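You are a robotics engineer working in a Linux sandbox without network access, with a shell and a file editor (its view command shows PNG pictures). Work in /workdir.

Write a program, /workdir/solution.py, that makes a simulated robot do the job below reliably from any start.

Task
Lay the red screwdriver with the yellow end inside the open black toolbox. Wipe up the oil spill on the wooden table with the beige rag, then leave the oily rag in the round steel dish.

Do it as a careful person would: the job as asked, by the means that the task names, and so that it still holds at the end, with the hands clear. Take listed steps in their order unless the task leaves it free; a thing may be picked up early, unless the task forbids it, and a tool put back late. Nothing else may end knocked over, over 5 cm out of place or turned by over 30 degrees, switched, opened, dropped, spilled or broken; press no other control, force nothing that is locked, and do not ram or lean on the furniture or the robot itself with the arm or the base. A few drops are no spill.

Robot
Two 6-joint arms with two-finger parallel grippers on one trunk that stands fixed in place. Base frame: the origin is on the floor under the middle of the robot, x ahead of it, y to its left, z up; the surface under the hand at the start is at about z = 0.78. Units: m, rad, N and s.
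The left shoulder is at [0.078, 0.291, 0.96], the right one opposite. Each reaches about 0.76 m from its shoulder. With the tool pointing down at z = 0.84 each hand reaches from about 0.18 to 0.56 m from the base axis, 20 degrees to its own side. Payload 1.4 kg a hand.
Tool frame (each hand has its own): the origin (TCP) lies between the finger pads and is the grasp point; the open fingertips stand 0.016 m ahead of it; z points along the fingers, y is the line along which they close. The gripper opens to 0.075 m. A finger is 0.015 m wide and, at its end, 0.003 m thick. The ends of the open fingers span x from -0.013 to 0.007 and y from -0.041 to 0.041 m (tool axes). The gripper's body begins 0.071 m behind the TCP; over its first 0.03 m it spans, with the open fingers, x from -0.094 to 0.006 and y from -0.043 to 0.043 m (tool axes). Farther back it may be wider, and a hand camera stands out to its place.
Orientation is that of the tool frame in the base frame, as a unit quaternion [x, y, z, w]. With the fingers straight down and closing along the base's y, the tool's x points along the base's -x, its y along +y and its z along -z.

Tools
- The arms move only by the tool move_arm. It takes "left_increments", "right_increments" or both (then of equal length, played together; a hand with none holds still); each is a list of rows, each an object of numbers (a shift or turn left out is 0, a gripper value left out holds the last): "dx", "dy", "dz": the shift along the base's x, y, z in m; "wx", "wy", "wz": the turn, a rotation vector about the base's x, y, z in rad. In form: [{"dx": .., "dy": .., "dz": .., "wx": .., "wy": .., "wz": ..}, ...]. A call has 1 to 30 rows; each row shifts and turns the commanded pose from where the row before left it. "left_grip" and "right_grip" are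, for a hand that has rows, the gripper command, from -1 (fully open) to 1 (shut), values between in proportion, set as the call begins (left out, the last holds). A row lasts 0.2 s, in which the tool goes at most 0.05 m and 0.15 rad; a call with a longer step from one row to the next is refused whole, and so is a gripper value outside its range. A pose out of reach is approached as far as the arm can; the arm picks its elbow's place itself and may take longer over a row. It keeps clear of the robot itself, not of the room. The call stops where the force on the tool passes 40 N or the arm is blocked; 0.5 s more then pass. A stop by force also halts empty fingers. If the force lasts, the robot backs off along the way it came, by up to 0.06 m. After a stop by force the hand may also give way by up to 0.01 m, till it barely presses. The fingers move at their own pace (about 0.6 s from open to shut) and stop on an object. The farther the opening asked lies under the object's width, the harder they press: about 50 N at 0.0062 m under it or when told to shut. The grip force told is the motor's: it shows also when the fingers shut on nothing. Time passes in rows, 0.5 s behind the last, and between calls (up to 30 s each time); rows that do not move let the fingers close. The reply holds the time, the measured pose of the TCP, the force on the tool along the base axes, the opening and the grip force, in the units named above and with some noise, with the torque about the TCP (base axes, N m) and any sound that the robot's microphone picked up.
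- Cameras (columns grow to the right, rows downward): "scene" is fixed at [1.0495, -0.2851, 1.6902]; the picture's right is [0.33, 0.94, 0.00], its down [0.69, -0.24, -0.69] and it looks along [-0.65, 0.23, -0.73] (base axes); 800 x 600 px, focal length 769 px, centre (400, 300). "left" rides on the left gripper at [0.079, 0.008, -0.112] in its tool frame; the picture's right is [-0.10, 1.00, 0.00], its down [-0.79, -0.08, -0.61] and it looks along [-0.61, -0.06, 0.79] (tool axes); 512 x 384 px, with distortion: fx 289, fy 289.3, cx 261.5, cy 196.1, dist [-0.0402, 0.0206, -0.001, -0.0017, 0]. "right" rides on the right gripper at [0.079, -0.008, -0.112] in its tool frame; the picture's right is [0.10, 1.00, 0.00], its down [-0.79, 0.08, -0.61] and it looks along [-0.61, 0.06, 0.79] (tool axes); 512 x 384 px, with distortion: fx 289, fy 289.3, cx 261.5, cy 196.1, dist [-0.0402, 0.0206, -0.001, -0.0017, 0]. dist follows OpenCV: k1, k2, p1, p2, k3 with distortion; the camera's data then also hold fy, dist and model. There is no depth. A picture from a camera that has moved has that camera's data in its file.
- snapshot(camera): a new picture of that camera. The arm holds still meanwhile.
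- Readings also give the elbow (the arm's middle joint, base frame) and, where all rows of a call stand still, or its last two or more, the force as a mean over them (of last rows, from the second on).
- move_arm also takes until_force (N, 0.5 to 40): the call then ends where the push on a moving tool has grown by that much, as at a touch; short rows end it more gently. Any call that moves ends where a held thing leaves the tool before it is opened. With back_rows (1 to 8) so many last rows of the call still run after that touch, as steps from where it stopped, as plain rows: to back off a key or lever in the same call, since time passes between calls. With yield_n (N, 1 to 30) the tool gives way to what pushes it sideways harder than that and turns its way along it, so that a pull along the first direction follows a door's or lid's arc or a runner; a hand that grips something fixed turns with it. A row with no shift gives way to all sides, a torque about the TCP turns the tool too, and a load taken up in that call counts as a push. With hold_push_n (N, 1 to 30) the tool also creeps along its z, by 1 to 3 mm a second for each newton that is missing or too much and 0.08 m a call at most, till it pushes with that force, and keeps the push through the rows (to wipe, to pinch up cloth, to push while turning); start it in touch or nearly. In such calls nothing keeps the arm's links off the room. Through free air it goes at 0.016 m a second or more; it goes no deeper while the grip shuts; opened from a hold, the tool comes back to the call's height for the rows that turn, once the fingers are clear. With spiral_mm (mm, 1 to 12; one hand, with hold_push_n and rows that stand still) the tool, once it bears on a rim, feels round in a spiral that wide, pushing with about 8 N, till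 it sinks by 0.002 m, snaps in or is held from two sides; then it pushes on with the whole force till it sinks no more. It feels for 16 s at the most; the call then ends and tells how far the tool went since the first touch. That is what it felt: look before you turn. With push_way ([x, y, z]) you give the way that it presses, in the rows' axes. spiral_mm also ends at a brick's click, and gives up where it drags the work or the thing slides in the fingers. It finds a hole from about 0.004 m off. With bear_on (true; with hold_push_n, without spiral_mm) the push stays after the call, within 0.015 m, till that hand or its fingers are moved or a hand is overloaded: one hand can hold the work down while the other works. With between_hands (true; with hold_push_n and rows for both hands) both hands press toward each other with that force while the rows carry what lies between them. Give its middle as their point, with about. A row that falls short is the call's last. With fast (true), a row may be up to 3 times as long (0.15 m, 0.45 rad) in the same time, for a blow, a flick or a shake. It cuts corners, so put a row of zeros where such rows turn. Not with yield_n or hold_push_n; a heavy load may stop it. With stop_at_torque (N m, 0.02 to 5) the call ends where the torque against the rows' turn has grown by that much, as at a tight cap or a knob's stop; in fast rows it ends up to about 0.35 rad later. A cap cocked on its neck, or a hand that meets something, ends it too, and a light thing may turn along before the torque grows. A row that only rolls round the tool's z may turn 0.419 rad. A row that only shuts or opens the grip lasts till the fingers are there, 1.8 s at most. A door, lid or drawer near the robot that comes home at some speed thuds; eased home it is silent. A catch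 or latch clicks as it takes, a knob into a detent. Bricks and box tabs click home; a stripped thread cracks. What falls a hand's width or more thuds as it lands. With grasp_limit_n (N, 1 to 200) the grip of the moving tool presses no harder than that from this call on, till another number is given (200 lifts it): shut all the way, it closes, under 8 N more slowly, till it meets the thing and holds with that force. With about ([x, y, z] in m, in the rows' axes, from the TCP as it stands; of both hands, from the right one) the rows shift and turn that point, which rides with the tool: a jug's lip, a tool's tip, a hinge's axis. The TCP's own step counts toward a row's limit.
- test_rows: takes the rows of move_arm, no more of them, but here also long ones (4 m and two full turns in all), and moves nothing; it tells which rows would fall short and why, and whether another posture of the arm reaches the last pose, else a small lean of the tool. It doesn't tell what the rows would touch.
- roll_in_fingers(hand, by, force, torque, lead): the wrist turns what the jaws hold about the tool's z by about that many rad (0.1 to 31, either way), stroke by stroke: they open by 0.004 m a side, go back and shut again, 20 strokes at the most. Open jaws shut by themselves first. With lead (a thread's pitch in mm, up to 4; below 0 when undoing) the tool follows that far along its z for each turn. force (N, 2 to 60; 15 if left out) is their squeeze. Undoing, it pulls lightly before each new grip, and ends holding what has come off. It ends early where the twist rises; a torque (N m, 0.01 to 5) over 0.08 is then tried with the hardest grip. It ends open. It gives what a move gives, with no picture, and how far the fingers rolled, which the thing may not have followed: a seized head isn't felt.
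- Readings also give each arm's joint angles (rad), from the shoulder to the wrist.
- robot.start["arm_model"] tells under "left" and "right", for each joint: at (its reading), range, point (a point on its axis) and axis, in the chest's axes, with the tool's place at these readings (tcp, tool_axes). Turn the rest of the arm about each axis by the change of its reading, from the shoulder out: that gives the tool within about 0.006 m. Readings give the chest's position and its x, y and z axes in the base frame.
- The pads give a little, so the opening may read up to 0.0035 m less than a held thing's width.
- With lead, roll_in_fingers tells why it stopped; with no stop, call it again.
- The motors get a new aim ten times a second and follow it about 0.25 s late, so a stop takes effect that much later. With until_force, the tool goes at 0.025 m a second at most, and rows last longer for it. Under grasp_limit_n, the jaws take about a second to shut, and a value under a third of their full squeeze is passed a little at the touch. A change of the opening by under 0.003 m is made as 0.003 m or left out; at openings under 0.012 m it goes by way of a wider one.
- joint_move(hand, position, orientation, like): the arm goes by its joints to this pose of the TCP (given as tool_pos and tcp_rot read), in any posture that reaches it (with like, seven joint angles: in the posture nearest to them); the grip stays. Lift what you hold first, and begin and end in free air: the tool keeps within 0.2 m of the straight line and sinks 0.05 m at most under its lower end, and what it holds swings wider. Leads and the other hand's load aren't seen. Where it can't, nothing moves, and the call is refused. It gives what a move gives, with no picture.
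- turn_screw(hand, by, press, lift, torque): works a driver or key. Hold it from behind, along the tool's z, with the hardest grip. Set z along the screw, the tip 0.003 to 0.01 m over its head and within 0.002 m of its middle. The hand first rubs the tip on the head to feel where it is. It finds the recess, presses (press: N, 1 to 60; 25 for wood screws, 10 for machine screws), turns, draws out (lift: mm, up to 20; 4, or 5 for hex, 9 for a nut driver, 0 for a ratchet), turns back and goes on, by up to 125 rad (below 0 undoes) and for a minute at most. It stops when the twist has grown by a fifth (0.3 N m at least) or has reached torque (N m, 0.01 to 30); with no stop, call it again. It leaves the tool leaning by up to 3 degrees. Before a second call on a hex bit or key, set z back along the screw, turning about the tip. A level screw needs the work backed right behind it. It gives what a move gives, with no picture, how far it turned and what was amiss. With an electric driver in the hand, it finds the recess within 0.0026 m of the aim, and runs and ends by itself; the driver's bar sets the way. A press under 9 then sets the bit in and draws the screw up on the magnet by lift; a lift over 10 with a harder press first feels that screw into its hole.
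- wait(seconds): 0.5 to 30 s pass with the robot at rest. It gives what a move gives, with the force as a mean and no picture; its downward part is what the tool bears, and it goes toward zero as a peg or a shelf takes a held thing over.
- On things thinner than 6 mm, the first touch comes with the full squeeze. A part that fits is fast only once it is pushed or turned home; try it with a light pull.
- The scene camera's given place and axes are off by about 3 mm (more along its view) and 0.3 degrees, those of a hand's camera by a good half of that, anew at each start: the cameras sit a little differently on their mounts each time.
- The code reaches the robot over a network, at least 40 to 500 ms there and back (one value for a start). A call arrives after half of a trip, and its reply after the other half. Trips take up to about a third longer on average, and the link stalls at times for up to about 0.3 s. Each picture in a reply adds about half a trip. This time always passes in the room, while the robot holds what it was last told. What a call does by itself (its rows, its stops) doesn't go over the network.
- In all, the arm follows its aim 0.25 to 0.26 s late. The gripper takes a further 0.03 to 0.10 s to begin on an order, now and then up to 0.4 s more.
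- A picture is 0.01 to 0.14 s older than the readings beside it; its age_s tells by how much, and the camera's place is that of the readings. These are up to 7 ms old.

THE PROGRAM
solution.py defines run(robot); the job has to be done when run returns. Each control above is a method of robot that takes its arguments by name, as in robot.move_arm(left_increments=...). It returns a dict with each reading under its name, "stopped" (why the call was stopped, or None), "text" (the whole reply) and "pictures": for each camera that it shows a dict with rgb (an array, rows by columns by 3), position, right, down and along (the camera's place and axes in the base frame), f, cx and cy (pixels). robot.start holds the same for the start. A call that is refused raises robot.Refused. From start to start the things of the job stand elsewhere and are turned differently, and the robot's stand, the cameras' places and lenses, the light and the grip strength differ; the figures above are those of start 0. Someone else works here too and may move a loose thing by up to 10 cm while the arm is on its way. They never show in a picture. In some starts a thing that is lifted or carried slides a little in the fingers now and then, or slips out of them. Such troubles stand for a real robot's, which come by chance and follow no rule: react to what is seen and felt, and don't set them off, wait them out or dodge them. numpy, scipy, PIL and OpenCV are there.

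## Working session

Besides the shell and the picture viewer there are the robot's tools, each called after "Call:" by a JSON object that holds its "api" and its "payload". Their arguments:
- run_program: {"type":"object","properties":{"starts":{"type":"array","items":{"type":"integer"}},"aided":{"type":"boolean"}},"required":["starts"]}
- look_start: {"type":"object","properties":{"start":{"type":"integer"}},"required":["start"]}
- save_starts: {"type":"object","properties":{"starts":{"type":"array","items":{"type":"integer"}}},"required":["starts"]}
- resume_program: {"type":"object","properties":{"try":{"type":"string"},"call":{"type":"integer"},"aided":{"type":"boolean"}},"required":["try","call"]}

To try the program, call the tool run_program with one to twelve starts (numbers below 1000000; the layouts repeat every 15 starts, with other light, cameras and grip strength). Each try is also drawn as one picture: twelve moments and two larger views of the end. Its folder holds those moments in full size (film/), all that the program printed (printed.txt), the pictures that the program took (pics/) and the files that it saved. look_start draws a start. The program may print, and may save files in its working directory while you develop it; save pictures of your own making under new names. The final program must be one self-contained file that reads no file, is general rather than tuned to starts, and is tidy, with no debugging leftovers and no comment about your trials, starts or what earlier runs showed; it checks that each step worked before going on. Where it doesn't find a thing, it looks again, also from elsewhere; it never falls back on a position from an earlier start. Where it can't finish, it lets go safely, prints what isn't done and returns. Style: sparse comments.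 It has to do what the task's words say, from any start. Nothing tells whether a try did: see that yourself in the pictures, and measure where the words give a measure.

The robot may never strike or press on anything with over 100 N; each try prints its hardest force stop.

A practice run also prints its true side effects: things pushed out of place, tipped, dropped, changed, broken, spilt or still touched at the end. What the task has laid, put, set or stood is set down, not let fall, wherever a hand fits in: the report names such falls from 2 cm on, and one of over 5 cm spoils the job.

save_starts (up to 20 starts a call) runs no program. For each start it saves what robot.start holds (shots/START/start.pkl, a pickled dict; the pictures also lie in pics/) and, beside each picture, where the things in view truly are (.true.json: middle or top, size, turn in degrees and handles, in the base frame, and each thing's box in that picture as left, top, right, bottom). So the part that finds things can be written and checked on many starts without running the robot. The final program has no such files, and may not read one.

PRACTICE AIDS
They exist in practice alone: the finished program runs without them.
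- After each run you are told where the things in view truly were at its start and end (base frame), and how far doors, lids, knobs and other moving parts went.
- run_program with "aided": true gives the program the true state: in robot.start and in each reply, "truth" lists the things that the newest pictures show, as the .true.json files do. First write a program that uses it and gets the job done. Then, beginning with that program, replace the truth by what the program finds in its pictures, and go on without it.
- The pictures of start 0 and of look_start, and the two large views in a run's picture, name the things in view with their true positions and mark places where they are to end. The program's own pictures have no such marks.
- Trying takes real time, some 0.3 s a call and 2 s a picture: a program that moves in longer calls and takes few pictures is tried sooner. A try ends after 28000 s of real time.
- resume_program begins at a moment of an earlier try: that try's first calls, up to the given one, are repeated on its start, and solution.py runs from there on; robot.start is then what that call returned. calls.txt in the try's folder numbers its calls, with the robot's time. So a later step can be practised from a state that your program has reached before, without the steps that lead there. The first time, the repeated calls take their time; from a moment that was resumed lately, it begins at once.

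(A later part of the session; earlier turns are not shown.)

```bash
cd /workdir; cat src/p4.py
```

```text
# The job

LOOKOUTS = {
    "left": [(0.27, 0.33, -0.4), (0.36, 0.2, -0.2), (0.3, 0.1, -0.8), (0.44, 0.33, -0.3),
             (0.44, 0.1, 0.0), (0.3, 0.42, 0.2)],
    "right": [(0.27, -0.3, 0.4), (0.29, -0.38, 1.5), (0.29, -0.2, 1.5), (0.28, -0.05, 1.2),
              (0.28, -0.3, -1.4), (0.42, -0.03, 0.8)],
}


def strokes(radius):
    """Two crossing zigzags that cover a disc."""
    offsets = np.linspace(-radius, radius, int(2 * radius / 0.022) + 2)
    zigzag = np.array([(offset, end * (-1) ** i * np.sqrt((radius + 0.015) ** 2 - offset ** 2))
                       for i, offset in enumerate(offsets) for end in (-1, 1)])
    return np.vstack([zigzag, zigzag[:, ::-1]])


def coil():
    """A sinking spiral that winds a hanging cloth up under the hand and ends in its middle."""
    height = np.linspace(0.27, 0, 150)
    radius = 0.055 * ramp(height, 0.015, 0.06)
    return np.column_stack([radius[:, None] * heading(2 * np.pi * height / 0.036), height])


class Job(Rig):
    def __init__(self, robot):
        super().__init__(robot)
        self.surveyed, self.box_views = [], []
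        self.spill = self.oil = None
        self.driver_laid = self.rag_laid = False
        self.overhang_allowed = 0.04

    def over_box(self, along, yaw):
        return upright(from_box(self.box, (-0.06, along)), TRAVEL, self.box.yaw + yaw)

    def lookouts(self, hand):
        poses = [upright(place, TRAVEL, yaw) for *place, yaw in LOOKOUTS[hand.name]]
        if hand is self.right and self.box is not None:
            poses[2:2] = map(self.over_box, (0.1, -0.08, -0.1), (1.5, 1.5, -1.5))
        return poses

    def park(self, hand):
        hand.travel(self.lookouts(hand)[0])
        return True

    def tour(self, hand):
        for lookout in self.lookouts(hand):
            hand.travel(lookout)
            yield from map(self.look, (hand.name, "scene"))

    def views_past_rag(self, place):
        """Views of a place while the left hand holds the rag up beside it."""
        out, base = bearing("left", place), shoulder("left")[:2]
        spots = place + np.array([[0, 0.18], [0, -0.18], [-0.04, 0.23]]) @ plane_turn(out).T
        spots = base + unit(spots - base) * np.minimum(norm(spots - base), 0.48)[:, None]
        for spot in sorted(spots, key=lambda spot: spot[1] > 0.45):
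            if to_box(self.box, at_height(spot, DISH_TOP)) > 0.1 and spot[0] > STAND_FRONT + 0.05:
                self.left.travel(upright(spot, CARRY, out))
                yield self.look("left")

    def inspect(self, hand, place, distance):
        try:
            pose = hand.viewpoint(place, distance)
        except Trouble:
            pose = hand.viewpoint(place, 0.85 * distance)
        hand.travel(pose, FULL_OPEN)
        return self.look(hand.name)

    def locate(self, hand, name, finder, distance, sure=lambda found: True):
        """Follow up each sighting of a thing till the hand's camera has it close and central."""
        tried = []
        views = chain(map(self.look, ("scene", hand.name)), self.surveyed, self.tour(hand))
        for found in map(finder, views):
            while found and all(norm(found.centre - place) > 0.03 for place in tried):
                tried.append(found.centre)
                try:
                    found = finder(self.inspect(hand, found.centre, distance))
                except Trouble:
                    break
                if found and sure(found) and norm(found.centre - tried[-1]) < 0.045:
                    return found
        raise Trouble(f"the {name} was not found")

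    def survey(self):
        if not self.surveyed:
            self.surveyed = [self.view(camera, self.state) for camera in self.wood_colours]
            self.box, self.dish = find_box(self.surveyed), find_dish(self.surveyed[0])
        for hand in (self.left, self.right):
            hand.unfold()
            self.park(hand)
        self.surveyed += map(self.look, self.wood_colours)
        for *place, yaw in LOOKOUTS["right"][1:]:
            self.right.travel(upright(place, TRAVEL, yaw))
            self.surveyed += map(self.look, ("right", "scene"))
            self.box = find_box(self.surveyed)
            if self.box is not None:
                self.box_views = [view for view in self.surveyed if view.name == "scene"][-2:]
                self.right.travel(self.over_box(-0.08, np.pi / 2))
                return self.check_box()
        return False

    def check_box(self):
        """From above the toolbox: take its exact place, and tell whether it stands as thought."""
        views = [self.look("right"), self.look("scene")]
        box = find_box(views, self.box)
        if box is not None and norm(box.centre - self.box.centre) > 0.03:
            self.box, self.box_views = box, views
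            return False
        self.box = refit_near_rim(views[0], self.box, self.right.aim)
        self.box_views += views
        return True

    def boxed(self, driver):
        return bool(driver) and (np.abs(in_box(self.box, driver.centre)) < BOX_FOOT).all()

    def plan_grasp(self, driver):
        """Pose and opening; where room is short the fingers come askew and turn the handle."""
        hand = self.right
        centres = driver.centre + np.outer([0, 0.012, 0.024], driver.axis)
        alongs = [way * plane_turn(skew) @ driver.axis
                  for way in (1, -1) for skew in np.linspace(-0.66, 0.66, 7)]
        poses, cost = astride(centres, alongs, np.linspace(-0.6, 0.6, 13))
        skews = np.abs(axes_of(poses)[:, :2, 1] @ driver.axis)
        cost += 12 * skews ** 2 + 2 * skews + 40 * norm(poses[:, :2] - driver.centre)
        level = BOX_FLOOR if self.boxed(driver) else TABLE
        grasp = hand.choose(grounded(poses, DRIVER_WIDTH, level), cost, 0.058)
        return grasp, 0.056 + 0.03 * abs(axes_of(grasp)[:2, 1] @ driver.axis)

    def see_driver(self):
        driver = find_driver(self.look("right"))
        if not driver or driver.axis is None:
            raise Trouble("the screwdriver is no longer under the hand")
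        return driver

    def take_driver(self, driver):
        hand = self.right
        for _ in range(4):
            grasp, opening = self.plan_grasp(driver)
            hand.travel(hand.above(grasp), opening)
            planned, driver = driver, self.see_driver()
            if norm(driver.centre - planned.centre) < 0.012 and driver.axis @ planned.axis > 0.99:
                break
        else:
            raise Trouble("the hand could not be lined up with the screwdriver")
        grasp = shifted(grasp, at_height(driver.centre - planned.centre, 0))
        hand.touch_down(grasp, 0.022)
        hand.follow(hand.above(hand.aim, max(hand.pose[2] - hand.aim[2], 0)))
        view = self.look("right")
        between = lattice(grasp[:2] - 0.02, grasp[:2] + 0.02, 0.002)
        if (view.sample(view.red, between, DRIVER_AXIS) > 0.4).mean() < 0.1:
            raise Trouble("the screwdriver is not between the fingers")
        hand.take(grasp, 0.012, 0.036)
        self.driver_laid = False
        axes = axes_of(grasp)
        along = unit(np.cross(axes[:, 1], UP))
        along *= np.sign(along[:2] @ driver.axis)
        span = DRIVER_SPAN + (driver.centre - grasp[:2]) @ driver.axis
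        hand.load = np.outer(span, along @ axes) + [0, 0, 0.005]
        hand.slide_clear((-0.045, -0.03, HOVER), (0.045, 0.03, HOVER))

    def berth(self):
        """Where the held screwdriver can lie lengthwise in the box, on as few tools as may be."""
        hand, box = self.right, self.box
        spots = from_box(box, lattice((-0.09, -0.15), (0.0, 0.15), 0.01)[:, ::3].reshape(-1, 2))
        lengthwise = heading(box.yaw + np.pi / 2)
        body = hand.load[-1] - hand.load[0]
        poses, cost = astride(spots, [lengthwise, -lengthwise], [np.arctan(body[2] / body[0])])
        poses = grounded(poses, hand.width, BOX_FLOOR)
        lying = to_base(poses, hand.load)
        cost += 20 * box_clutter(self.box_views, box, lying).mean(1)
        cost += 15 * np.abs(in_box(box, lying.mean(1))[:, 1])
        return hand.choose(poses, cost, 0.04, hand.load)

    def lay_driver(self):
        hand = self.right
        for _ in range(3):
            hand.travel(hand.above(self.berth(), 0.185))
            if self.check_box():
                break
        pose = self.berth()
        hand.travel(hand.above(pose))
        hand.touch_down(pose, 0.03)
        hand.release()
        self.driver_laid = True
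        hand.follow(hand.above(pose), 0.02)

    def stow_driver(self):
        if not self.right.holding:
            driver = self.locate(self.right, "screwdriver", find_driver, 0.3,
                                 lambda found: found.axis is not None)
            if self.boxed(driver) and (self.driver_laid or len(self.right.shunned) > 2):
                return True
            self.take_driver(driver)
        self.lay_driver()
        return self.boxed(find_driver(self.look("right")))

    def find_spill(self):
        def largest(view):
            return next(iter(find_oil(view, self.box)), None)

        overviews = [view for view in self.surveyed if view.name == "scene"]
        whole = [patch for patch in map(largest, overviews) if patch and patch.whole]
        if whole:
            return max(whole, key=lambda patch: patch.area)
        return self.locate(self.left, "oil", largest, 0.27)

    def oil_left(self, view):
        """The points of the spill that still show, and a mask of those that are out of sight."""
        spill = self.spill
        patches = [patch.points for patch in find_oil(view, self.box, spill.centre, 6e-5)
                   if norm(spill.points - patch.centre).min() < 0.035]
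        hidden = view.sample(bare_table(view, self.box), spill.points[None], TABLE)[0] < 0.5
        return np.vstack([np.zeros((0, 2)), *patches]), hidden

    def track_dish(self, view):
        """Whether the dish shows; its place is refined, or taken anew if it has been moved."""
        dish = find_dish(view, self.dish.centre)
        if dish:
            shift = dish.centre - self.dish.centre
            self.dish = dish if norm(shift) > 0.035 else Dish(dish.centre - 0.6 * shift)
        return bool(dish)

    def refind_dish(self):
        views = chain(self.views_past_rag(self.dish.centre), self.tour(self.left))
        if not any(map(self.track_dish, views)):
            raise Trouble("the dish was not found")

    def watch_dish(self):
        """Have the hand look again if the scene camera sees the dish elsewhere."""
        hand, place = self.left, self.dish.centre
        dish = find_dish(self.look("scene"), place)
        if dish and norm(dish.centre - place) > 0.03:
            back = hand.aim
            self.refind_dish()
            if norm(self.dish.centre - place) > 0.02:
                raise Trouble("the dish has been moved")
            hand.hop(back)

    def plan_pinch(self, rag):
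        """Pose and opening to pinch the rag near its middle and well away from the dish's rim."""
        targets = rag.points[(np.round(rag.points / 0.002) % 5 == 0).all(1)]
        cover = (norm(targets[:, None] - rag.points) < 0.03).sum(1)
        beyond = norm(targets - self.dish.centre) - DISH_RADIUS
        merit = (10 * cover / cover.max() + 40 * ramp(abs(beyond + 0.005), 0, 0.06)
                 - 100 * norm(targets - rag.centre))
        in_dish = beyond[merit.argmax()] < 0
        opening, level = (0.055, DISH_FLOOR) if in_dish else (FULL_OPEN, TABLE)
        best = [i for i in np.argsort(-merit) if (beyond[i] < 0) == in_dish][:80]
        poses, cost = aimed("left", at_height(targets[best], level), TIP * UP,
                            np.linspace(-1.5, 1.5, 7))
        cost += 20 * abs(axes_of(poses)[:, 2, 1]) - np.repeat(merit[best], len(poses) // len(best))
        jaws = at_height(lattice((-0.012, -0.024), (0.012, 0.024), 0.012), 0).reshape(-1, 3)
        return self.left.choose(grounded(poses, opening, level), cost, opening, jaws), opening

    def take_rag(self):
        hand = self.left
        rag = self.locate(hand, "rag", lambda view: find_rag(view, self.box), 0.36)
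        pinch, opening = self.plan_pinch(rag)
        hand.travel(hand.above(pinch), opening)
        view = self.look("left")
        seen = view.sees(rag.points[None], RAG_LEVEL)
        if view.sample(rag_mask(view), rag.points[None], RAG_LEVEL)[seen].sum() < 0.7 * seen.sum():
            raise Trouble("the rag is no longer there")
        hand.touch_down(pinch, 0.04)
        hand.take(pinch, 0.0015, 0.03)
        self.rag_laid = False
        self.lift_rag()

    def lift_rag(self):
        hand, base = self.left, shoulder("left")[:2]
        away = hand.aim[:2] - base
        hand.travel(upright(base + unit(away) * min(norm(away), 0.52), CARRY, hand.aim[5]))

    def wipe(self):
        hand = self.left
        centre, radius = cv2.minEnclosingCircle(self.oil.astype(np.float32))
        track = spaced(at_height(centre + strokes(radius + 0.006), 0), 0.01)[:, :2]
        away = track - self.dish.centre
        track += unit(away) * np.maximum(DISH_RADIUS + 0.03 - norm(away), 0)[:, None]
        sweep = at_height(track - centre, 0)
        poses, cost = aimed("left", [at_height(centre, TABLE)], TIP * UP, np.linspace(-1.5, 1.5, 11))
        pose = hand.choose(grounded(poses, hand.width, TABLE), cost, hand.width,
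                           sweep=sweep[ConvexHull(track).vertices])
        hand.travel(hand.above(pose, 0.18))
        self.watch_dish()
        hand.follow([hand.above(pose), pose], 0.025)
        hand.follow([*shifted(pose, sweep), pose], 0.022)
        self.lift_rag()
        unseen = True
        for view in self.views_past_rag(self.spill.centre):
            self.oil, hidden = self.oil_left(view)
            unseen = unseen & hidden
            if len(self.oil) or unseen.mean() < 0.2:
                break

    def lay_rag(self):
        hand, spiral = self.left, coil()
        self.refind_dish()
        poses, cost = aimed("left", [at_height(self.dish.centre, DISH_TOP)], RAG_MIDDLE,
                            np.linspace(-1.8, 1.8, 13))
        pose = hand.choose(poses, cost, hand.width, sweep=spiral[:-70:-3])
        hand.hop(shifted(pose, spiral[0]))
        self.watch_dish()
        hand.follow(leaned("left", shifted(pose, spiral)), 0.03)
        hand.release()
        self.rag_laid = True
        hand.follow(hand.above(pose, 0.09), 0.025)

    def clean_up(self):
        hand = self.left
        if self.spill is None:
            self.dish = self.locate(hand, "dish", find_dish, 0.27)
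            self.spill = self.find_spill()
            self.oil = self.spill.points
        if not hand.holding:
            self.take_rag()
        for _ in range(3):
            if len(self.oil):
                self.wipe()
        self.lay_rag()
        self.oil = self.oil_left(self.inspect(hand, self.spill.centre, 0.27))[0]
        view = self.inspect(hand, self.dish.centre, 0.38)
        self.rag_laid = overhang(view, self.box, self.dish) < self.overhang_allowed
        if not self.rag_laid:
            self.overhang_allowed = 0.09
            self.track_dish(view)
        return self.rag_laid and not len(self.oil)

    def persist(self, hand, step, tries):
        for _ in range(tries):
            hand.chosen = None
            try:
                if step():
                    return True
            except (Trouble, self.robot.Refused) as trouble:
                print(f"Trying again: {trouble}.")
                if hand.chosen is not None:
                    hand.shunned.append(hand.chosen)
        return False

    def withdraw(self, hand):
        """Put back what the hand still holds and take the hand away."""
        if hand.holding:
            hand.travel(hand.above(hand.taken_at))
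            hand.touch_down(hand.taken_at, HOVER)
            hand.release()
        return self.park(hand)

    def work(self, hand, step, tries):
        done = self.persist(hand, step, tries)
        self.persist(hand, lambda: self.withdraw(hand), 3)
        return done


def run(robot):
    job = Job(robot)
    if not job.persist(job.right, job.survey, 3):
        print("Not done: the toolbox was not found, so nothing was touched.")
        return
    if not job.work(job.right, job.stow_driver, 8):
        print("Not done: the screwdriver is not in the toolbox.")
    job.work(job.left, job.clean_up, 6)
    if job.oil is None or len(job.oil):
        print("Not done: the oil is not all wiped up.")
    if not job.rag_laid:
        print("Not done: the rag is not in the dish.")
```

```bash
cd /workdir; cat src/p2.py; cat src/dbg.py src/xf.py src/only1.py
```

```text
# Vision. Colours are log ratios, taken relative to the wood in the same picture.

def blur(image, sigma):
    return cv2.GaussianBlur(image.astype(np.float32), (0, 0), sigma)


def ramp(value, zero, one):
    return np.clip((value - zero) / (one - zero), 0, 1)


def morph(mask, operation, size):
    disc = cv2.getStructuringElement(cv2.MORPH_ELLIPSE, (size, size))
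    return cv2.morphologyEx(mask.astype(np.uint8), operation, disc) > 0


def blobs(mask, least):
    labels, count = ndimage.label(mask)
    sizes = np.bincount(labels.ravel())
    return [labels == i for i in range(1, count + 1) if sizes[i] >= least]


def lattice(low, high, cell):
    spans = [np.arange(a, b + cell / 2, cell) for a, b in zip(low, high)]
    return np.stack(np.meshgrid(*spans, indexing="ij"), -1)


def correlate(image, kernel):
    return cv2.filter2D(image.astype(np.float32), -1, kernel.astype(np.float32),
                        borderType=cv2.BORDER_CONSTANT)


class View:
    """One picture with its camera, its colour maps and the pixels that the robot leaves free."""

    def __init__(self, name, picture, hands, wood_colours):
        self.name = name
        self.rgb = np.asarray(picture["rgb"])
        self.place = np.array(picture["position"], float)
        self.axes = np.array([picture[key] for key in ("right", "down", "along")], float).T
        self.focal = np.array([picture["f"], picture.get("fy", picture["f"])], float)
        self.middle = np.array([picture["cx"], picture["cy"]], float)
        self.dist = np.array(picture.get("dist", np.zeros(5)), float)
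        self.free = ~self.robot_mask(hands)
        red, green, blue = np.moveaxis(np.log(blur(self.rgb, 1.5) + 2), -1, 0)
        maps = np.stack([red - green, green - blue, green])
        wood_colours.append(self.wood_colour(maps))
        self.red, self.yellow, self.light = maps - np.median(wood_colours, 0)[:, None, None]

    def wood_colour(self, maps):
        """The reddest of the brownish colours that cover much of the table."""
        ground = lattice((0.17, -0.5), (0.85, 0.45), 0.005)
        colours = np.stack([self.sample(layer, ground, TABLE) for layer in maps])
        red, yellow, light = colours
        brown = self.sees(ground, TABLE) & (yellow > 0.17) & (yellow < 0.55) & (light > 3.7)
        counts, bins = np.histogram(red[brown], 64, (-0.06, 0.26))
        counts = ndimage.gaussian_filter1d(counts.astype(float), 1.5)
        peaks = (counts == ndimage.maximum_filter1d(counts, 11)) & (counts > 0.25 * counts.max())
        if not peaks.any():
            return np.array([0.09, 0.3, 4.4])
        return np.median(colours[:, brown & (np.abs(red - bins[1:][peaks][-1]) < 0.02)], 1)

    def project(self, points):
        local = (points - self.place) @ self.axes
        flat = local[..., :2] / np.maximum(local[..., 2:], 0.01)
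        square = np.minimum((flat ** 2).sum(-1, keepdims=True), 2)
        pixels = flat * (1 + self.dist[0] * square + self.dist[1] * square ** 2)
        return pixels * self.focal + self.middle, local[..., 2] > 0.01

    def on_plane(self, mask, z):
        flat = (np.argwhere(mask)[:, ::-1] - self.middle) / self.focal
        flat = cv2.undistortPoints(flat[:, None], np.eye(3), self.dist)[:, 0]
        rays = at_height(flat, 1) @ self.axes.T
        return self.place[:2] + rays[:, :2] * (z - self.place[2]) / np.minimum(rays[:, 2:], -0.01)

    def sample(self, image, xy, z):
        pixels, ahead = self.project(at_height(xy, z))
        pixels = np.clip(pixels, -9, 9999).astype(np.float32)
        return ahead * cv2.remap(image.astype(np.float32), pixels, None, cv2.INTER_LINEAR)

    def sees(self, xy, z):
        return self.sample(self.free, xy, z) > 0.99

    def hull(self, points):
        mask = np.zeros(self.rgb.shape[:2], np.uint8)
        pixels, ahead = self.project(points)
        if ahead.sum() > 2:
            cv2.fillConvexPoly(mask, cv2.convexHull(pixels[ahead].astype(np.int32)), 1)
        return mask > 0

    def robot_mask(self, hands):
        mask = np.zeros(self.rgb.shape[:2], bool)
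        ball = 0.045 * unit(np.array([p for p in product((-1, 0, 1), repeat=3) if any(p)], float))
        for hand, (pose, width, load) in hands.items():
            parts = [finger_outline(width, -1), finger_outline(width, 1), PALM + [0.002, 0, 0.003]]
            mask |= self.hull(to_base(pose, (load[:, None] + 0.35 * ball).reshape(-1, 3)))
            if hand == self.name:
                for part in parts:
                    mask |= self.hull(to_base(pose, part))
                continue
            for part in (np.vstack(parts), np.vstack([PALM, HAND_CAMERA + ball / 2])):
                mask |= self.hull(to_base(pose, part))
            root, elbow, knuckle, wrist, motor = posture(hand, pose)[1]
            palm = to_base(pose, PALM).mean(0)
            for ends in ((root, elbow), (elbow, knuckle), (knuckle, wrist, motor, palm)):
                mask |= self.hull(np.vstack([end + ball for end in ends]))
        return morph(mask, cv2.MORPH_DILATE, 7 if self.name == "scene" else 15)

    def box_mask(self, box):
        corners = np.array(list(product((-1, 1), repeat=2)))
        rim, foot = (from_box(box, corners * (half + 0.015)) for half in (BOX_RIM, BOX_FOOT))
        rim, foot = at_height(rim, BOX_TOP), at_height(foot, TABLE)
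        lid = rim[2:] + at_height(0.12 * heading(box.yaw), 0.27)
        mask = np.zeros(self.rgb.shape[:2], bool)
        for solid in (np.vstack([rim, foot]), np.vstack([rim[2:], lid, lid - 0.42 * UP])):
            mask |= self.hull(np.vstack([np.linspace(a, b, 20) for a in solid for b in solid]))
        return mask

    def wood(self):
        return (ramp(self.red, -0.055, -0.025) * ramp(self.yellow, -0.19, -0.09)
                * ramp(self.light, -1.3, -0.7))

    def steel(self):
        return ramp(self.yellow, -0.1, -0.17) * ramp(self.light, -1.6, -1.1)

    def cloth(self):
        red = blur(self.red, 1.5)
        return ((red < -0.032) & (red > -0.13) & (self.yellow > -0.15) & (self.light > -1.5)
                & (self.yellow < 0.05 - 0.12 * self.light) & (red < 0.4 * self.yellow - 0.012)
                & self.free)


def find_box(views, before=None):
    """Fit the outlines of the box's rim and foot to where the wood ends."""
    cell = 0.004
    ground = lattice((0.1, -1.1), (1.1, 0.5), cell)
    evidence = {BOX_TOP: 0, TABLE: 0}
    for view, z in product(views, evidence):
        spread, weight = (1.2, 1.0) if view.name == "scene" else (4.0, 1.5)
        seen = morph(view.sees(ground, z), cv2.MORPH_ERODE, 5)
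        if view.name != "scene":
            seen &= norm(ground - view.place[:2]) < 0.5
        wood = view.sample(view.wood(), ground, z)
        edges = [blur(slope * seen, spread) for slope in np.gradient(wood)]
        bare = morph((wood > 0.8) & seen, cv2.MORPH_ERODE, 2 * int(1.7 * spread) + 1)
        evidence[z] = evidence[z] + weight * np.stack(edges + [bare])
    window = lattice((-0.3, -0.4), (0.3, 0.4), cell)
    best, found = 4.0, None
    for yaw in np.radians(np.arange(-24, 25)):
        local = window @ plane_turn(yaw)
        score = -15 * abs(yaw)
        if before is not None:
            score = -40 * abs(yaw - before.yaw) - 60 * norm(ground - before.centre)
        for z, half in ((BOX_TOP, BOX_RIM), (TABLE, BOX_FOOT)):
            beyond = np.abs(local) - half
            sides = ramp(np.abs(beyond), cell, 0) * (beyond[..., ::-1] < -0.015) * np.sign(local)
            sides[..., 0] = np.minimum(sides[..., 0], 0)
            normals = sides @ plane_turn(yaw).T
            kernels = [normals[..., 0], normals[..., 1], -0.03 * (z > TABLE) * (beyond < 0).all(-1)]
            score = score + sum(map(correlate, evidence[z], kernels))
        if score.max() > best:
            best, found = score.max(), Box(ground.reshape(-1, 2)[score.argmax()], yaw)
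    return found


def refit_near_rim(view, box, place):
    """Shift the box to where a hand above it sees the rim next to the robot."""
    along = in_box(box, place)[1]
    strip = lattice((-BOX_RIM[0] - 0.035, along - 0.07), (-BOX_RIM[0] + 0.035, along + 0.07), 0.001)
    ground = from_box(box, strip)
    seen = view.sees(ground, BOX_TOP)
    wood = view.sample(view.wood(), ground, BOX_TOP)
    drop = ((wood[:-6] - wood[6:]) * (seen[:-6] & seen[6:])).sum(1)
    drop = ndimage.gaussian_filter1d(drop, 2)
    if drop.max() < 15:
        return box
    return Box(from_box(box, [strip[drop.argmax() + 3, 0, 0] + BOX_RIM[0], 0]), box.yaw)


def box_clutter(views, box, places):
    """From 0 where the box's floor shows bare at the places to 1 where tools lie."""
    floor = lattice(-BOX_FOOT, BOX_FOOT, 0.004)
    ground = from_box(box, floor)
    total, weight = 0.07, 0.1
    for view in views:
        eye = in_box(box, view.place)
        at_rim = floor + (eye - floor) * (BOX_TOP - TABLE) / (view.place[2] - TABLE)
        seen = view.sees(ground, DRIVER_AXIS) & (np.abs(at_rim) < BOX_RIM - 0.02).all(-1)
        grey = np.log(blur(view.rgb.max(-1), 1.2) + 15)
        slope = np.hypot(*np.gradient(blur(view.sample(grey, ground, DRIVER_AXIS), 0.7)))
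        total, weight = total + seen * ramp(slope, 0.03, 0.1), weight + seen
    inner = (np.abs(floor) < BOX_FOOT - 0.025).all(-1)
    cells = np.moveaxis(in_box(box, places) + BOX_FOOT, -1, 0) / 0.004
    return ndimage.map_coordinates(blur(np.where(inner, total / weight, 0.2), 2.5), cells, cval=1)


def find_driver(view):
    """The grip point on the handle and the way to the tip; no axis if the yellow end is hidden."""
    glow = view.red + view.light
    red = morph((view.red > 0.4) & (view.yellow < 0.35) & (glow > -1.35), cv2.MORPH_CLOSE, 5)
    yellow = (view.yellow > 0.5) & (view.red > -0.08) & (view.red < 0.4) & (glow > -1.35)
    near_yellow = morph(morph(yellow, cv2.MORPH_OPEN, 3), cv2.MORPH_DILATE, 11)
    best, found = 0, None
    for blob in blobs(red, 25):
        points = view.on_plane(blob, DRIVER_AXIS)
        centre = points.mean(0)
        width, length = sorted(cv2.minAreaRect(points.astype(np.float32))[1])
        mirrored = np.percentile(glow[blob], 85) < -0.75
        if mirrored or norm(centre - shoulder("right")[:2]) > 0.66 or width > 0.06 or length > 0.19:
            continue
        score, driver = width * length, Driver(centre, None)
        seam = morph(blob, cv2.MORPH_DILATE, 11) & near_yellow
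        if seam.sum() > 20 and length > 0.035 and width > 0.012:
            joint = view.on_plane(seam, DRIVER_AXIS).mean(0)
            away = points - joint
            axis = unit((away * norm(away)[:, None] ** 2).sum(0))
            score, driver = score + 1, Driver(joint + 0.011 * axis, axis)
        if score > best:
            best, found = score, driver
    return found


def find_dish(view, near=None):
    """The middle of a ring of steel with no bare wood inside it."""
    cell = 0.002
    ground = lattice((0.1, -0.3), (0.85, 0.7), cell)
    steel = view.sample(view.steel() * view.free, ground, DISH_TOP)
    wood = view.sample(view.wood() * view.free, ground, DISH_TOP)
    seen = morph(view.sees(ground, DISH_TOP), cv2.MORPH_ERODE, 5)
    window = lattice((-0.09, -0.09), (0.09, 0.09), cell) + 1e-9
    radius = norm(window)
    ring = ramp(np.abs(radius - DISH_RADIUS), 0.009, 0.002) * cell / (2 * np.pi * DISH_RADIUS)
    score = -sum(correlate(slope * seen, ring * unit(window)[..., i])
                 for i, slope in enumerate(np.gradient(steel)))
    inside = radius < DISH_RADIUS - 0.008
    score = blur(score - 2 * correlate(wood, inside / inside.sum()), 1)
    score *= ground[..., 0] > STAND_FRONT + 0.02
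    if near is not None:
        score *= norm(ground - near) < 0.14
    return Dish(ground.reshape(-1, 2)[score.argmax()]) if score.max() > 0.4 else None


def table_patches(view, mask, box, z, least):
    """The parts of a pixel mask that lie on the open table, largest first."""
    cell = 0.002
    ground = lattice((0.12, -0.25), (0.98, 0.62), cell)
    free = view.free & ~view.box_mask(box)
    seen = view.sample(free, ground, z) > 0.99
    edge = morph(~seen, cv2.MORPH_DILATE, 5)
    patches = [Patch(ground[blob].mean(0), ground[blob], blob.sum() * cell ** 2,
                     (blob & edge).sum() < 0.5 * np.sqrt(blob.sum()))
               for blob in blobs((view.sample(mask, ground, z) > 0.5) & seen, least / cell ** 2)]
    near = [patch for patch in patches if norm(patch.centre - shoulder("left")[:2]) < 0.82]
    return sorted(near, key=lambda patch: -patch.area)


def rag_mask(view):
    size = 5 if view.name == "scene" else 9
    mask = morph(morph(view.cloth(), cv2.MORPH_OPEN, size), cv2.MORPH_CLOSE, 2 * size + 1)
    return ndimage.binary_fill_holes(mask)


def find_rag(view, box):
    """The rag, with its centre drawn toward the folds, where most of the cloth is."""
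    patches = table_patches(view, rag_mask(view), box, RAG_LEVEL, 0.004)
    if not patches:
        return None
    rag = patches[0]
    folds = view.sample(np.hypot(*np.gradient(view.light)), rag.points[None], RAG_LEVEL)[0] + 1e-4
    return rag._replace(centre=folds @ rag.points / folds.sum())


def overhang(view, box, dish):
    """The share of the outline of rag and dish together that no rim could hold."""
    filled = morph(rag_mask(view) | (view.steel() > 0.5), cv2.MORPH_CLOSE, 9)
    for patch in table_patches(view, filled, box, DISH_TOP, 0.008):
        points = patch.points[patch.points[:, 0] > STAND_FRONT + 0.02][::3]
        if (norm(points - dish.centre) < 0.02).any():
            centres = lattice(dish.centre - 0.024, dish.centre + 0.024, 0.004).reshape(-1, 1, 2)
            return (norm(points - centres) > DISH_RADIUS + 0.006).mean(1).min()
    return 1.0


def bare_table(view, box):
    return view.free & ~view.box_mask(box) & ~morph(rag_mask(view), cv2.MORPH_DILATE, 5)


def oil_tint(view, surround):
    """How much yellower each pixel is than wood would be in that place and shade."""
    rows, columns = np.indices(surround.shape) / 400
    shade = np.clip(view.light, -1.5, 0.5)
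    terms = np.stack([np.ones_like(rows), rows, columns, rows ** 2, columns ** 2,
                      rows * columns, np.exp(-shade)], -1)
    tint = view.yellow - 1.5 * blur(view.red, 1.5)
    known, values = terms[surround][::5], tint[surround][::5]
    keep = values < np.percentile(values, 80)
    for _ in range(5):
        fit = np.linalg.lstsq(known[keep], values[keep], rcond=None)[0]
        keep = np.abs(values - known @ fit) < 0.05
    return tint - terms @ fit


def find_oil(view, box, near=None, least=0.001):
    """Patches of oil, glints included, anywhere in reach or around a given place."""
    plain = bare_table(view, box) & (view.light > -1.3) & (view.red < 0.07)
    centre, radius = (shoulder("left")[:2] + [0.42, -0.1], 0.3) if near is None else (near, 0.14)
    around = norm(view.on_plane(np.ones_like(plain), TABLE) - centre).reshape(plain.shape) < radius
    surround = plain & around & (view.wood() > 0.3)
    if surround.sum() < 1000:
        return []
    tint = oil_tint(view, surround)
    oily = plain & around & (tint > 0.085) & (tint < 0.5) & (view.red > -0.07)
    oily = morph(oily, cv2.MORPH_OPEN, 3 if view.name == "scene" else 5)
    glints = morph(view.light > 0.55, cv2.MORPH_DILATE, 7) & morph(oily, cv2.MORPH_CLOSE, 31)
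    oily = ndimage.binary_fill_holes(oily | glints)
    return table_patches(view, oily, box, TABLE, least)


import json as _json, time as _time, traceback as _tb
np.set_printoptions(precision=3, suppress=True, linewidth=200)
_log = open("log.txt", "w"); _meta = []; _last = {}
def _say(*a): print(*a, file=_log, flush=True)
def _short(x):
    if isinstance(x, Patch): return f"Patch({x.centre} {x.area*1e4:.1f} {x.whole})"
    if isinstance(x, list): return "[" + " ".join(map(_short, x)) + "]"
    return str(x)
def _wrap(name):
    f = globals()[name]
    def g(*a, **k):
        t = _time.process_time(); r = f(*a, **k); _say(f"      {name} {getattr(a[0],'tag','')} -> {_short(r)} ({_time.process_time()-t:.1f}s)"); return r
    globals()[name] = g
for _n in "find_box refit_near_rim find_driver find_dish find_rag find_oil overhang".split(): _wrap(_n)
def _wrapm(cls, name):
    f = getattr(cls, name)
    def g(self, *a, **k):
        _say(f"== {name}"); return f(self, *a, **k)
    setattr(cls, name, g)
for _n in "survey take_driver lay_driver stow_driver take_rag wipe lay_rag clean_up withdraw locate".split(): _wrapm(Job, _n)
_calls = [0]
class _Spy:
    def __init__(s, r): s.r = r; s.start = r.start; s.Refused = r.Refused
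    def snapshot(s, **k): _calls[0] += 1; return s.r.snapshot(**k)
    def move_arm(s, **k): _calls[0] += 1; return s.r.move_arm(**k)
_play = Hand.play
def _p(self, path, width=None, **k):
    try: _play(self, path, width, **k)
    finally:
        r = self.rig.state
        extra = [l for l in r['text'].split('\n') if l and not l.startswith(('t:', 'left_', 'right_', 'chest', 'left joints', 'right joints', 'stops so far'))]
        gap = self.gap(path, self.width, self.load).min()
        _say(f"{_calls[0]} t{r['t']} {self.name[0]} n{len(path)-1} to {path[-1]} err {np.round((self.pose-path[-1])[:3]*1000)} F {r[self.name+'_wrist_force']} w {self.width} gap {gap:.3f}", r['stopped'] or '', extra or '')
Hand.play = _p
_view = Rig.view
def _v(self, camera, reply):
    v = _view(self, camera, reply); v.tag = f"{_calls[0]:03d}_{camera}"
    _meta.append(dict(tag=v.tag, hands={h.name: [h.pose.tolist(), h.width, h.load.tolist()] for h in (self.left, self.right)},
                      box=self.box and [self.box.centre.tolist(), float(self.box.yaw)], dish=self.dish and self.dish.centre.tolist(),
                      spill=getattr(self, 'spill', None) and self.spill.centre.tolist()))
    _json.dump(_meta, open("meta.json", "w"))
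    for t in reply.get('truth', []):
        if t['name'] in ('rag', 'insulated flat screwdriver', 'steel parts dish') and _last.get(t['name']) != t.get('centre'):
            _last[t['name']] = t.get('centre'); _say("      truth", t['name'], t.get('centre'), t.get('yaw'), t.get('tilt'), t.get('corners', ''))
    return v
Rig.view = _v
_run = run
def run(robot):
    try: _run(_Spy(robot))
    except Exception: _say(_tb.format_exc()); raise
    print("calls", _calls[0], "cpu", round(_time.process_time()))


# fault injection
_F = {}
_lay = Job.lay_rag
def _badlay(self):
    if not _F.get('lay'):
        _F['lay'] = 1; rng = np.random.default_rng(int(self.robot.start['left_tool_pos'][0] * 1e5))
        off = rng.uniform(.03, .07) * heading(rng.uniform(-1.7, 1.7)); _say("INJECT bad lay", off)
        h = self.left; p = upright(self.dish.centre + off, .975, bearing('left', self.dish.centre))
        h.hop(h.above(p, .08)); h.follow(shifted(p, -.115 * UP), .03); h.release(); h.follow(p); return
    _lay(self)
Job.lay_rag = _badlay
_layd = Job.lay_driver
def _drop(self):
    if not _F.get('drv'):
        _F['drv'] = 1; h = self.right; k = int(self.robot.start['left_tool_pos'][1] * 1e4) % 3; _say("INJECT drop", k)
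        if k == 1: h.travel(h.above(self.berth(), 0.185))
        if k == 2: h.travel(upright(from_box(self.box, (-.19, in_box(self.box, h.aim)[1])), .97, h.aim[5]))
        h.play(np.tile(h.aim, (3, 1)), .04); h.grip(0)
    _layd(self)
Job.lay_driver = _drop
Job.clean_up = lambda self: True
```

```bash
cd /workdir; ls runs/021_start42*; cut -c1-260 runs/021_start42*/log.txt | head -120
```

```text
calls.txt
film
film.png
log.txt
meta.json
pics
printed.txt
solution.py
== survey
      truth insulated flat screwdriver [0.184, 0.014, 0.792] -107.0 0 
      truth rag [0.571, 0.293, 0.793] None None [[0.448, 0.335, 0.794], [0.499, 0.231, 0.787], [0.705, 0.224, 0.781], [0.7, 0.328, 0.788]]
      truth steel parts dish [0.234, 0.235, 0.801] -115.0 0 
      find_box  -> Box(centre=array([ 0.476, -0.288]), yaw=np.float64(0.0)) (1.7s)
      find_dish 000_scene -> Dish(centre=array([0.266, 0.244])) (0.1s)
1 t3.1 l n3 to [ 0.302  0.358  0.876  0.015 -0.689 -0.266] err [-3. -2. -2.] F [-4.3, -2.6, -1.3] w 0.075 gap -0.021  
2 t5.3 l n7 to [ 0.27  0.33  1.    0.    0.   -0.4 ] err [-2.  0. -0.] F [-4.9, 0.8, -3.3] w 0.075 gap 0.032  
3 t6.5 r n2 to [ 0.28  -0.358  0.88  -0.003 -0.714  0.278] err [-5.  1. -3.] F [-3.9, 0.6, -2.0] w 0.075 gap -0.014  
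4 t8.7 r n7 to [ 0.27 -0.3   1.    0.    0.    0.4 ] err [-2. -0. -2.] F [-4.2, -1.3, -3.3] w 0.075 gap 0.028  
8 t12.7 r n10 to [ 0.29 -0.38  1.    0.    0.    1.5 ] err [ 2.  1. -0.] F [2.6, 0.2, 2.3] w 0.075 gap 0.054  
      find_box  -> Box(centre=array([ 0.476, -0.288]), yaw=np.float64(0.0)) (1.9s)
11 t17.0 r n4 to [ 0.416 -0.368  1.     0.     0.     1.571] err [-3. -1.  0.] F [-7.7, 0.6, -4.1] w 0.075 gap 0.054  
      find_box  -> Box(centre=array([ 0.476, -0.288]), yaw=np.float64(0.0)) (1.8s)
      refit_near_rim 012_right -> Box(centre=array([ 0.48 , -0.288]), yaw=np.float64(0.0)) (0.0s)
== stow_driver
== locate
      find_driver 014_scene -> Driver(centre=array([0.192, 0.048]), axis=array([-0.351, -0.936])) (0.0s)
15 t23.4 r n13 to [ 0.2    0.021  0.953 -0.019  0.007  1.809] err [ 1. -0.  2.] F [-2.0, -8.5, -2.5] w 0.075 gap 0.034  
      find_driver 016_right -> Driver(centre=array([0.193, 0.038]), axis=array([-0.263, -0.965])) (0.0s)
== take_driver
17 t26.1 r n7 to [ 0.199  0.041  0.865 -0.095  0.438  1.157] err [-1. -1.  7.] F [-4.3, -6.2, 0.1] w 0.0619 gap 0.012  
      find_driver 018_right -> Driver(centre=array([0.195, 0.047]), axis=array([-0.278, -0.961])) (0.0s)
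19 t27.7 r n14 to [ 0.201  0.05   0.8   -0.206  0.483  1.157] err [-3. -9. 72.] F [-2.7, -5.3, 2.9] w 0.0619 gap 0.001  ["right hand out of reach, approached as far as the arm can: row 2 (row 2: the arm would meet the robot's body; short by 0.005 m and 0.0 rad
== stow_driver
== locate
      find_driver 020_scene -> Driver(centre=array([0.196, 0.049]), axis=array([-0.399, -0.917])) (0.0s)
21 t30.3 r n7 to [ 0.204  0.021  0.953 -0.019  0.007  1.799] err [  3.   3. -13.] F [3.4, 6.3, 2.3] w 0.075 gap 0.018  
      find_driver 022_right -> Driver(centre=array([0.193, 0.039]), axis=array([-0.269, -0.963])) (0.0s)
== take_driver
23 t33.8 r n11 to [ 0.2    0.04   0.864 -0.029  0.483  0.696] err [-4. -4.  6.] F [-4.0, -8.5, 3.6] w 0.075 gap 0.010  
      find_driver 024_right -> Driver(centre=array([0.196, 0.05 ]), axis=array([-0.287, -0.958])) (0.0s)
25 t37.8 r n14 to [ 0.202  0.05   0.799 -0.029  0.483  0.696] err [ -8. -13.  64.] F [3.1, -9.5, 21.5] w 0.0748 gap 0.004  
== stow_driver
== locate
      find_driver 026_scene -> Driver(centre=array([ 0.675, -0.145]), axis=None) (0.0s)
      find_driver 027_right -> Driver(centre=array([0.195, 0.053]), axis=array([-0.282, -0.96 ])) (0.0s)
28 t40.3 r n4 to [ 0.202  0.05   0.864 -0.029  0.483  0.696] err [ -6. -13.   6.] F [0.1, -6.5, 2.8] w 0.075 gap 0.006  
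29 t43.3 r n11 to [ 0.203  0.025  0.953 -0.019  0.007  1.805] err [  3.   3. -14.] F [0.8, -1.3, -1.4] w 0.075 gap 0.015  
      find_driver 030_right -> Driver(centre=array([0.194, 0.039]), axis=array([-0.271, -0.963])) (0.0s)
== take_driver
31 t45.8 r n6 to [0.198 0.037 0.862 0.213 0.375 1.275] err [2. 2. 4.] F [-2.5, -3.9, 1.2] w 0.056 gap 0.010  ["right hand out of reach, approached as far as the arm can: row 6 (row 6: the arm would meet the robot's body; short by 0.011 m and 0.07 rad)"]
== stow_driver
== locate
      find_driver 032_scene -> Driver(centre=array([0.192, 0.048]), axis=array([-0.35 , -0.937])) (0.0s)
33 t48.2 r n6 to [ 0.2    0.021  0.953 -0.019  0.007  1.81 ] err [ 0. -0. -9.] F [0.9, 0.6, -1.3] w 0.075 gap 0.016  
      find_driver 034_right -> Driver(centre=array([0.193, 0.039]), axis=array([-0.264, -0.964])) (0.0s)
== take_driver
35 t50.5 r n5 to [ 0.198  0.04   0.863 -0.083  0.423  1.545] err [ 1. -2.  6.] F [-6.4, -9.1, 2.0] w 0.0619 gap 0.011  
      find_driver 036_right -> Driver(centre=array([0.194, 0.047]), axis=array([-0.286, -0.958])) (0.0s)
37 t51.9 r n14 to [ 0.199  0.048  0.798 -0.083  0.423  1.545] err [-0. -9. 71.] F [-4.1, -5.7, 1.8] w 0.0619 gap -0.000  ["right hand out of reach, approached as far as the arm can: row 1 (row 1: the arm would meet the robot's body; short by 0.004 m and 0.0 ra
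== stow_driver
== locate
      find_driver 038_scene -> Driver(centre=array([0.192, 0.048]), axis=array([-0.353, -0.935])) (0.0s)
39 t54.2 r n5 to [ 0.2    0.021  0.953 -0.019  0.007  1.809] err [  1.   4. -11.] F [0.9, 3.0, -0.6] w 0.075 gap 0.019  
      find_driver 040_right -> Driver(centre=array([0.194, 0.039]), axis=array([-0.269, -0.963])) (0.0s)
== take_driver
41 t57.3 r n9 to [0.196 0.033 0.863 0.464 0.213 1.015] err [-2. -3.  0.] F [2.7, 1.3, 2.3] w 0.0619 gap 0.011  ["right hand out of reach, approached as far as the arm can: row 9 (row 9: the arm would meet the robot's body; short by 0.007 m and 0.07 rad)"]
== stow_driver
== locate
      find_driver 042_scene -> Driver(centre=array([0.192, 0.048]), axis=array([-0.351, -0.936])) (0.0s)
43 t60.2 r n8 to [ 0.2    0.021  0.953 -0.019  0.007  1.81 ] err [ 3. -1.  1.] F [-1.2, -5.6, -1.5] w 0.075 gap 0.013  
      find_driver 044_right -> Driver(centre=array([0.193, 0.039]), axis=array([-0.264, -0.965])) (0.0s)
== take_driver
45 t63.8 r n12 to [0.195 0.035 0.862 0.397 0.169 0.623] err [ 3.  1. -4.] F [2.4, 3.9, -0.6] w 0.075 gap 0.015  
      find_driver 046_right -> Driver(centre=array([0.2 , 0.05]), axis=array([-0.23 , -0.973])) (0.0s)
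47 t66.3 r n6 to [ 0.201  0.05   0.859 -0.114  0.179  0.906] err [4. 1. 1.] F [-3.4, -9.9, 0.0] w 0.0689 gap 0.004  
      find_driver 048_right -> Driver(centre=array([0.197, 0.044]), axis=array([-0.268, -0.963])) (0.0s)
49 t69.5 r n14 to [ 0.198  0.045  0.794 -0.114  0.179  0.906] err [ 6.  7. 32.] F [0.3, -0.5, 2.2] w 0.0689 gap 0.001  ["right hand out of reach, approached as far as the arm can: row 10 (row 10: the arm would meet the robot's body; short by 0.005 m and 0.0 ra
== stow_driver
== locate
      find_driver 050_scene -> Driver(centre=array([ 0.168, -0.021]), axis=None) (0.0s)
51 t71.5 r n4 to [ 0.204  0.052  0.892 -0.083  0.149  0.901] err [ -1.  -5. -14.] F [-0.3, -1.7, -2.8] w 0.0689 gap 0.007  
52 t75.5 r n16 to [ 0.204 -0.014  0.952 -0.131  0.05   2.703] err [ -1.  -2. -11.] F [1.3, 5.4, 0.1] w 0.075 gap 0.030  
      find_driver 053_right -> Driver(centre=array([0.193, 0.037]), axis=array([-0.283, -0.959])) (0.0s)
54 t78.3 r n8 to [ 0.201  0.009  0.953 -0.019  0.007  1.795] err [-4. -5. -7.] F [0.0, 1.4, 0.4] w 0.075 gap 0.088  
      find_driver 055_right -> Driver(centre=array([0.195, 0.039]), axis=array([-0.271, -0.963])) (0.0s)
== take_driver
56 t81.4 r n11 to [ 0.198  0.042  0.862 -0.234  0.199  0.608] err [ -3. -15.  20.] F [-3.3, -7.2, 1.3] w 0.075 gap 0.005  ["right hand out of reach, approached as far as the arm can: row 9 (row 9: the arm would meet the robot's body; short by 0.006 m and 0.07 
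== stow_driver
== locate
      find_driver 057_scene -> Driver(centre=array([0.191, 0.048]), axis=array([-0.347, -0.938])) (0.0s)
58 t84.4 r n9 to [ 0.2    0.021  0.953 -0.019  0.007  1.81 ] err [  3.   3. -10.] F [2.3, 5.2, 0.8] w 0.075 gap 0.015  
      find_driver 059_right -> Driver(centre=array([0.194, 0.039]), axis=array([-0.27 , -0.963])) (0.0s)
== take_driver
60 t87.9 r n11 to [0.195 0.036 0.862 0.341 0.125 0.619] err [ 2.  4. -5.] F [1.3, 3.0, 0.4] w 0.075 gap 0.011  
      find_driver 061_right -> Driver(centre=array([0.2  , 0.048]), axis=array([-0.208, -0.978])) (0.0s)
62 t91.9 r n14 to [0.201 0.045 0.797 0.341 0.125 0.619] err [ 1.  4. 13.] F [-3.1, -5.2, 12.8] w 0.075 gap 0.005  
63 t92.9 r n1 to [0.201 0.045 0.81  0.341 0.125 0.619] err [1. 4. 1.] F [-1.8, -3.2, 4.3] w 0.075 gap 0.010  
65 t95.4 r n4 to [0.201 0.045 0.81  0.341 0.125 0.619] err [ 3.  3. -2.] F [0.8, -2.6, 4.4] w 0.0232 gap 0.025  
66 t96.8 r n3 to [0.201 0.045 0.875 0.341 0.125 0.619] err [  6.  -0. -59.] F [1.4, 3.5, -26.8] w 0.0227 gap -0.053  
INJECT drop 1
67 t98.1 r n12 to [ 0.412 -0.259  0.983  0.119  0.05   1.56 ] err [-204.  305. -171.] F [-1.0, -4.0, -1.7] w 0.0224 gap 0.012 stopped in row 2 (right hand): the force on the tool passed its limit at 47 N (the readings are from after the stop); the commanded po
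== withdraw
68 t99.7 r n4 to [0.208 0.046 0.878 0.314 0.112 0.648] err [ -1.  -2. -57.] F [-7.3, -1.2, -35.7] w 0.0224 gap -0.044  
69 t100.7 r n1 to [0.201 0.045 0.862 0.341 0.125 0.619] err [  6.  -1. -43.] F [6.4, 12.6, -22.4] w 0.0224 gap -0.001  
70 t101.8 r n2 to [0.201 0.045 0.862 0.341 0.125 0.619] err [  6.   0. -47.] F [-2.0, -1.7, -3.4] w 0.0224 gap -0.043 stopped in row 2 (right hand): the force on the tool passed its limit at 41 N (the readings are from after the stop); the commanded pose is no
== withdraw
71 t103.7 r n4 to [0.207 0.045 0.88  0.279 0.083 0.663] err [  0.   0. -64.] F [-1.7, -1.1, -3.6] w 0.0227 gap -0.044 stopped in row 4 (right hand): the force on the tool passed its limit at 45 N (the readings are from after the stop); the commanded pose is no
== withdraw
72 t105.5 r n4 to [0.208 0.045 0.881 0.243 0.064 0.659] err [ -0.   0. -64.] F [-1.3, -2.2, -2.5] w 0.0227 gap -0.044 stopped in row 4 (right hand): the force on the tool passed its limit at 44 N (the readings are from after the stop); the commanded pose is no
== clean_up
== locate
      truth insulated flat screwdriver [0.165, 0.031, 0.79] -144.0 20 
      find_dish 073_scene -> Dish(centre=array([0.268, 0.246])) (0.1s)
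74 t107.6 l n4 to [ 0.247  0.251  0.925 -0.005 -0.019 -0.254] err [-0.  2. -0.] F [-0.2, 1.9, 0.8] w 0.075 gap 0.046  
      find_dish 075_left -> Dish(centre=array([0.238, 0.238])) (0.1s)
      find_oil 000_scene -> [Patch([0.447 0.21 ] 51.4 True)] (0.2s)
      find_oil 005_scene -> [Patch([0.448 0.209] 52.2 True)] (0.1s)
      find_oil 010_scene -> [Patch([0.448 0.209] 52.0 True)] (0.1s)
== take_rag
== locate
      find_rag 076_scene -> Patch([0.554 0.289] 258.5 False) (0.0s)
77 t111.2 l n7 to [ 0.462  0.291  0.995 -0.004 -0.18  -0.022] err [-1. -1.  2.] F [-10.6, 0.4, -5.2] w 0.075 gap 0.046  
      find_rag 078_left -> Patch([0.567 0.299] 298.2 False) (0.0s)
79 t113.9 l n5 to [ 0.568  0.3    0.857  0.    -0.18   0.   ] err [-0. -0.  4.] F [-13.8, 0.2, -1.4] w 0.075 gap 0.156  
81 t118.0 l n14 to [ 0.568  0.3    0.792  0.    -0.14   0.   ] err [ 0.  0. 11.] F [0.1, 0.0, 2.1] w 0.075 gap 0.096  
82 t121.1 l n4 to [ 0.568  0.3    0.792  0.    -0.14   0.   ] err [ 2.  1. 12.] F [1.8, -0.1, 3.5] w 0.0073 gap 0.096  
83 t122.7 l n4 to [ 0.568  0.3    0.857  0.    -0.18   0.   ] err [-3.  1. -9.] F [-4.1, -0.5, -2.2] w 0.007 gap 0.096  
84 t124.2 l n4 to [ 0.568  0.3    0.975  0.    -0.38   0.   ] err [ -0.   1. -11.] F [-2.2, -0.2, -4.2] w 0.007 gap 0.156  
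```

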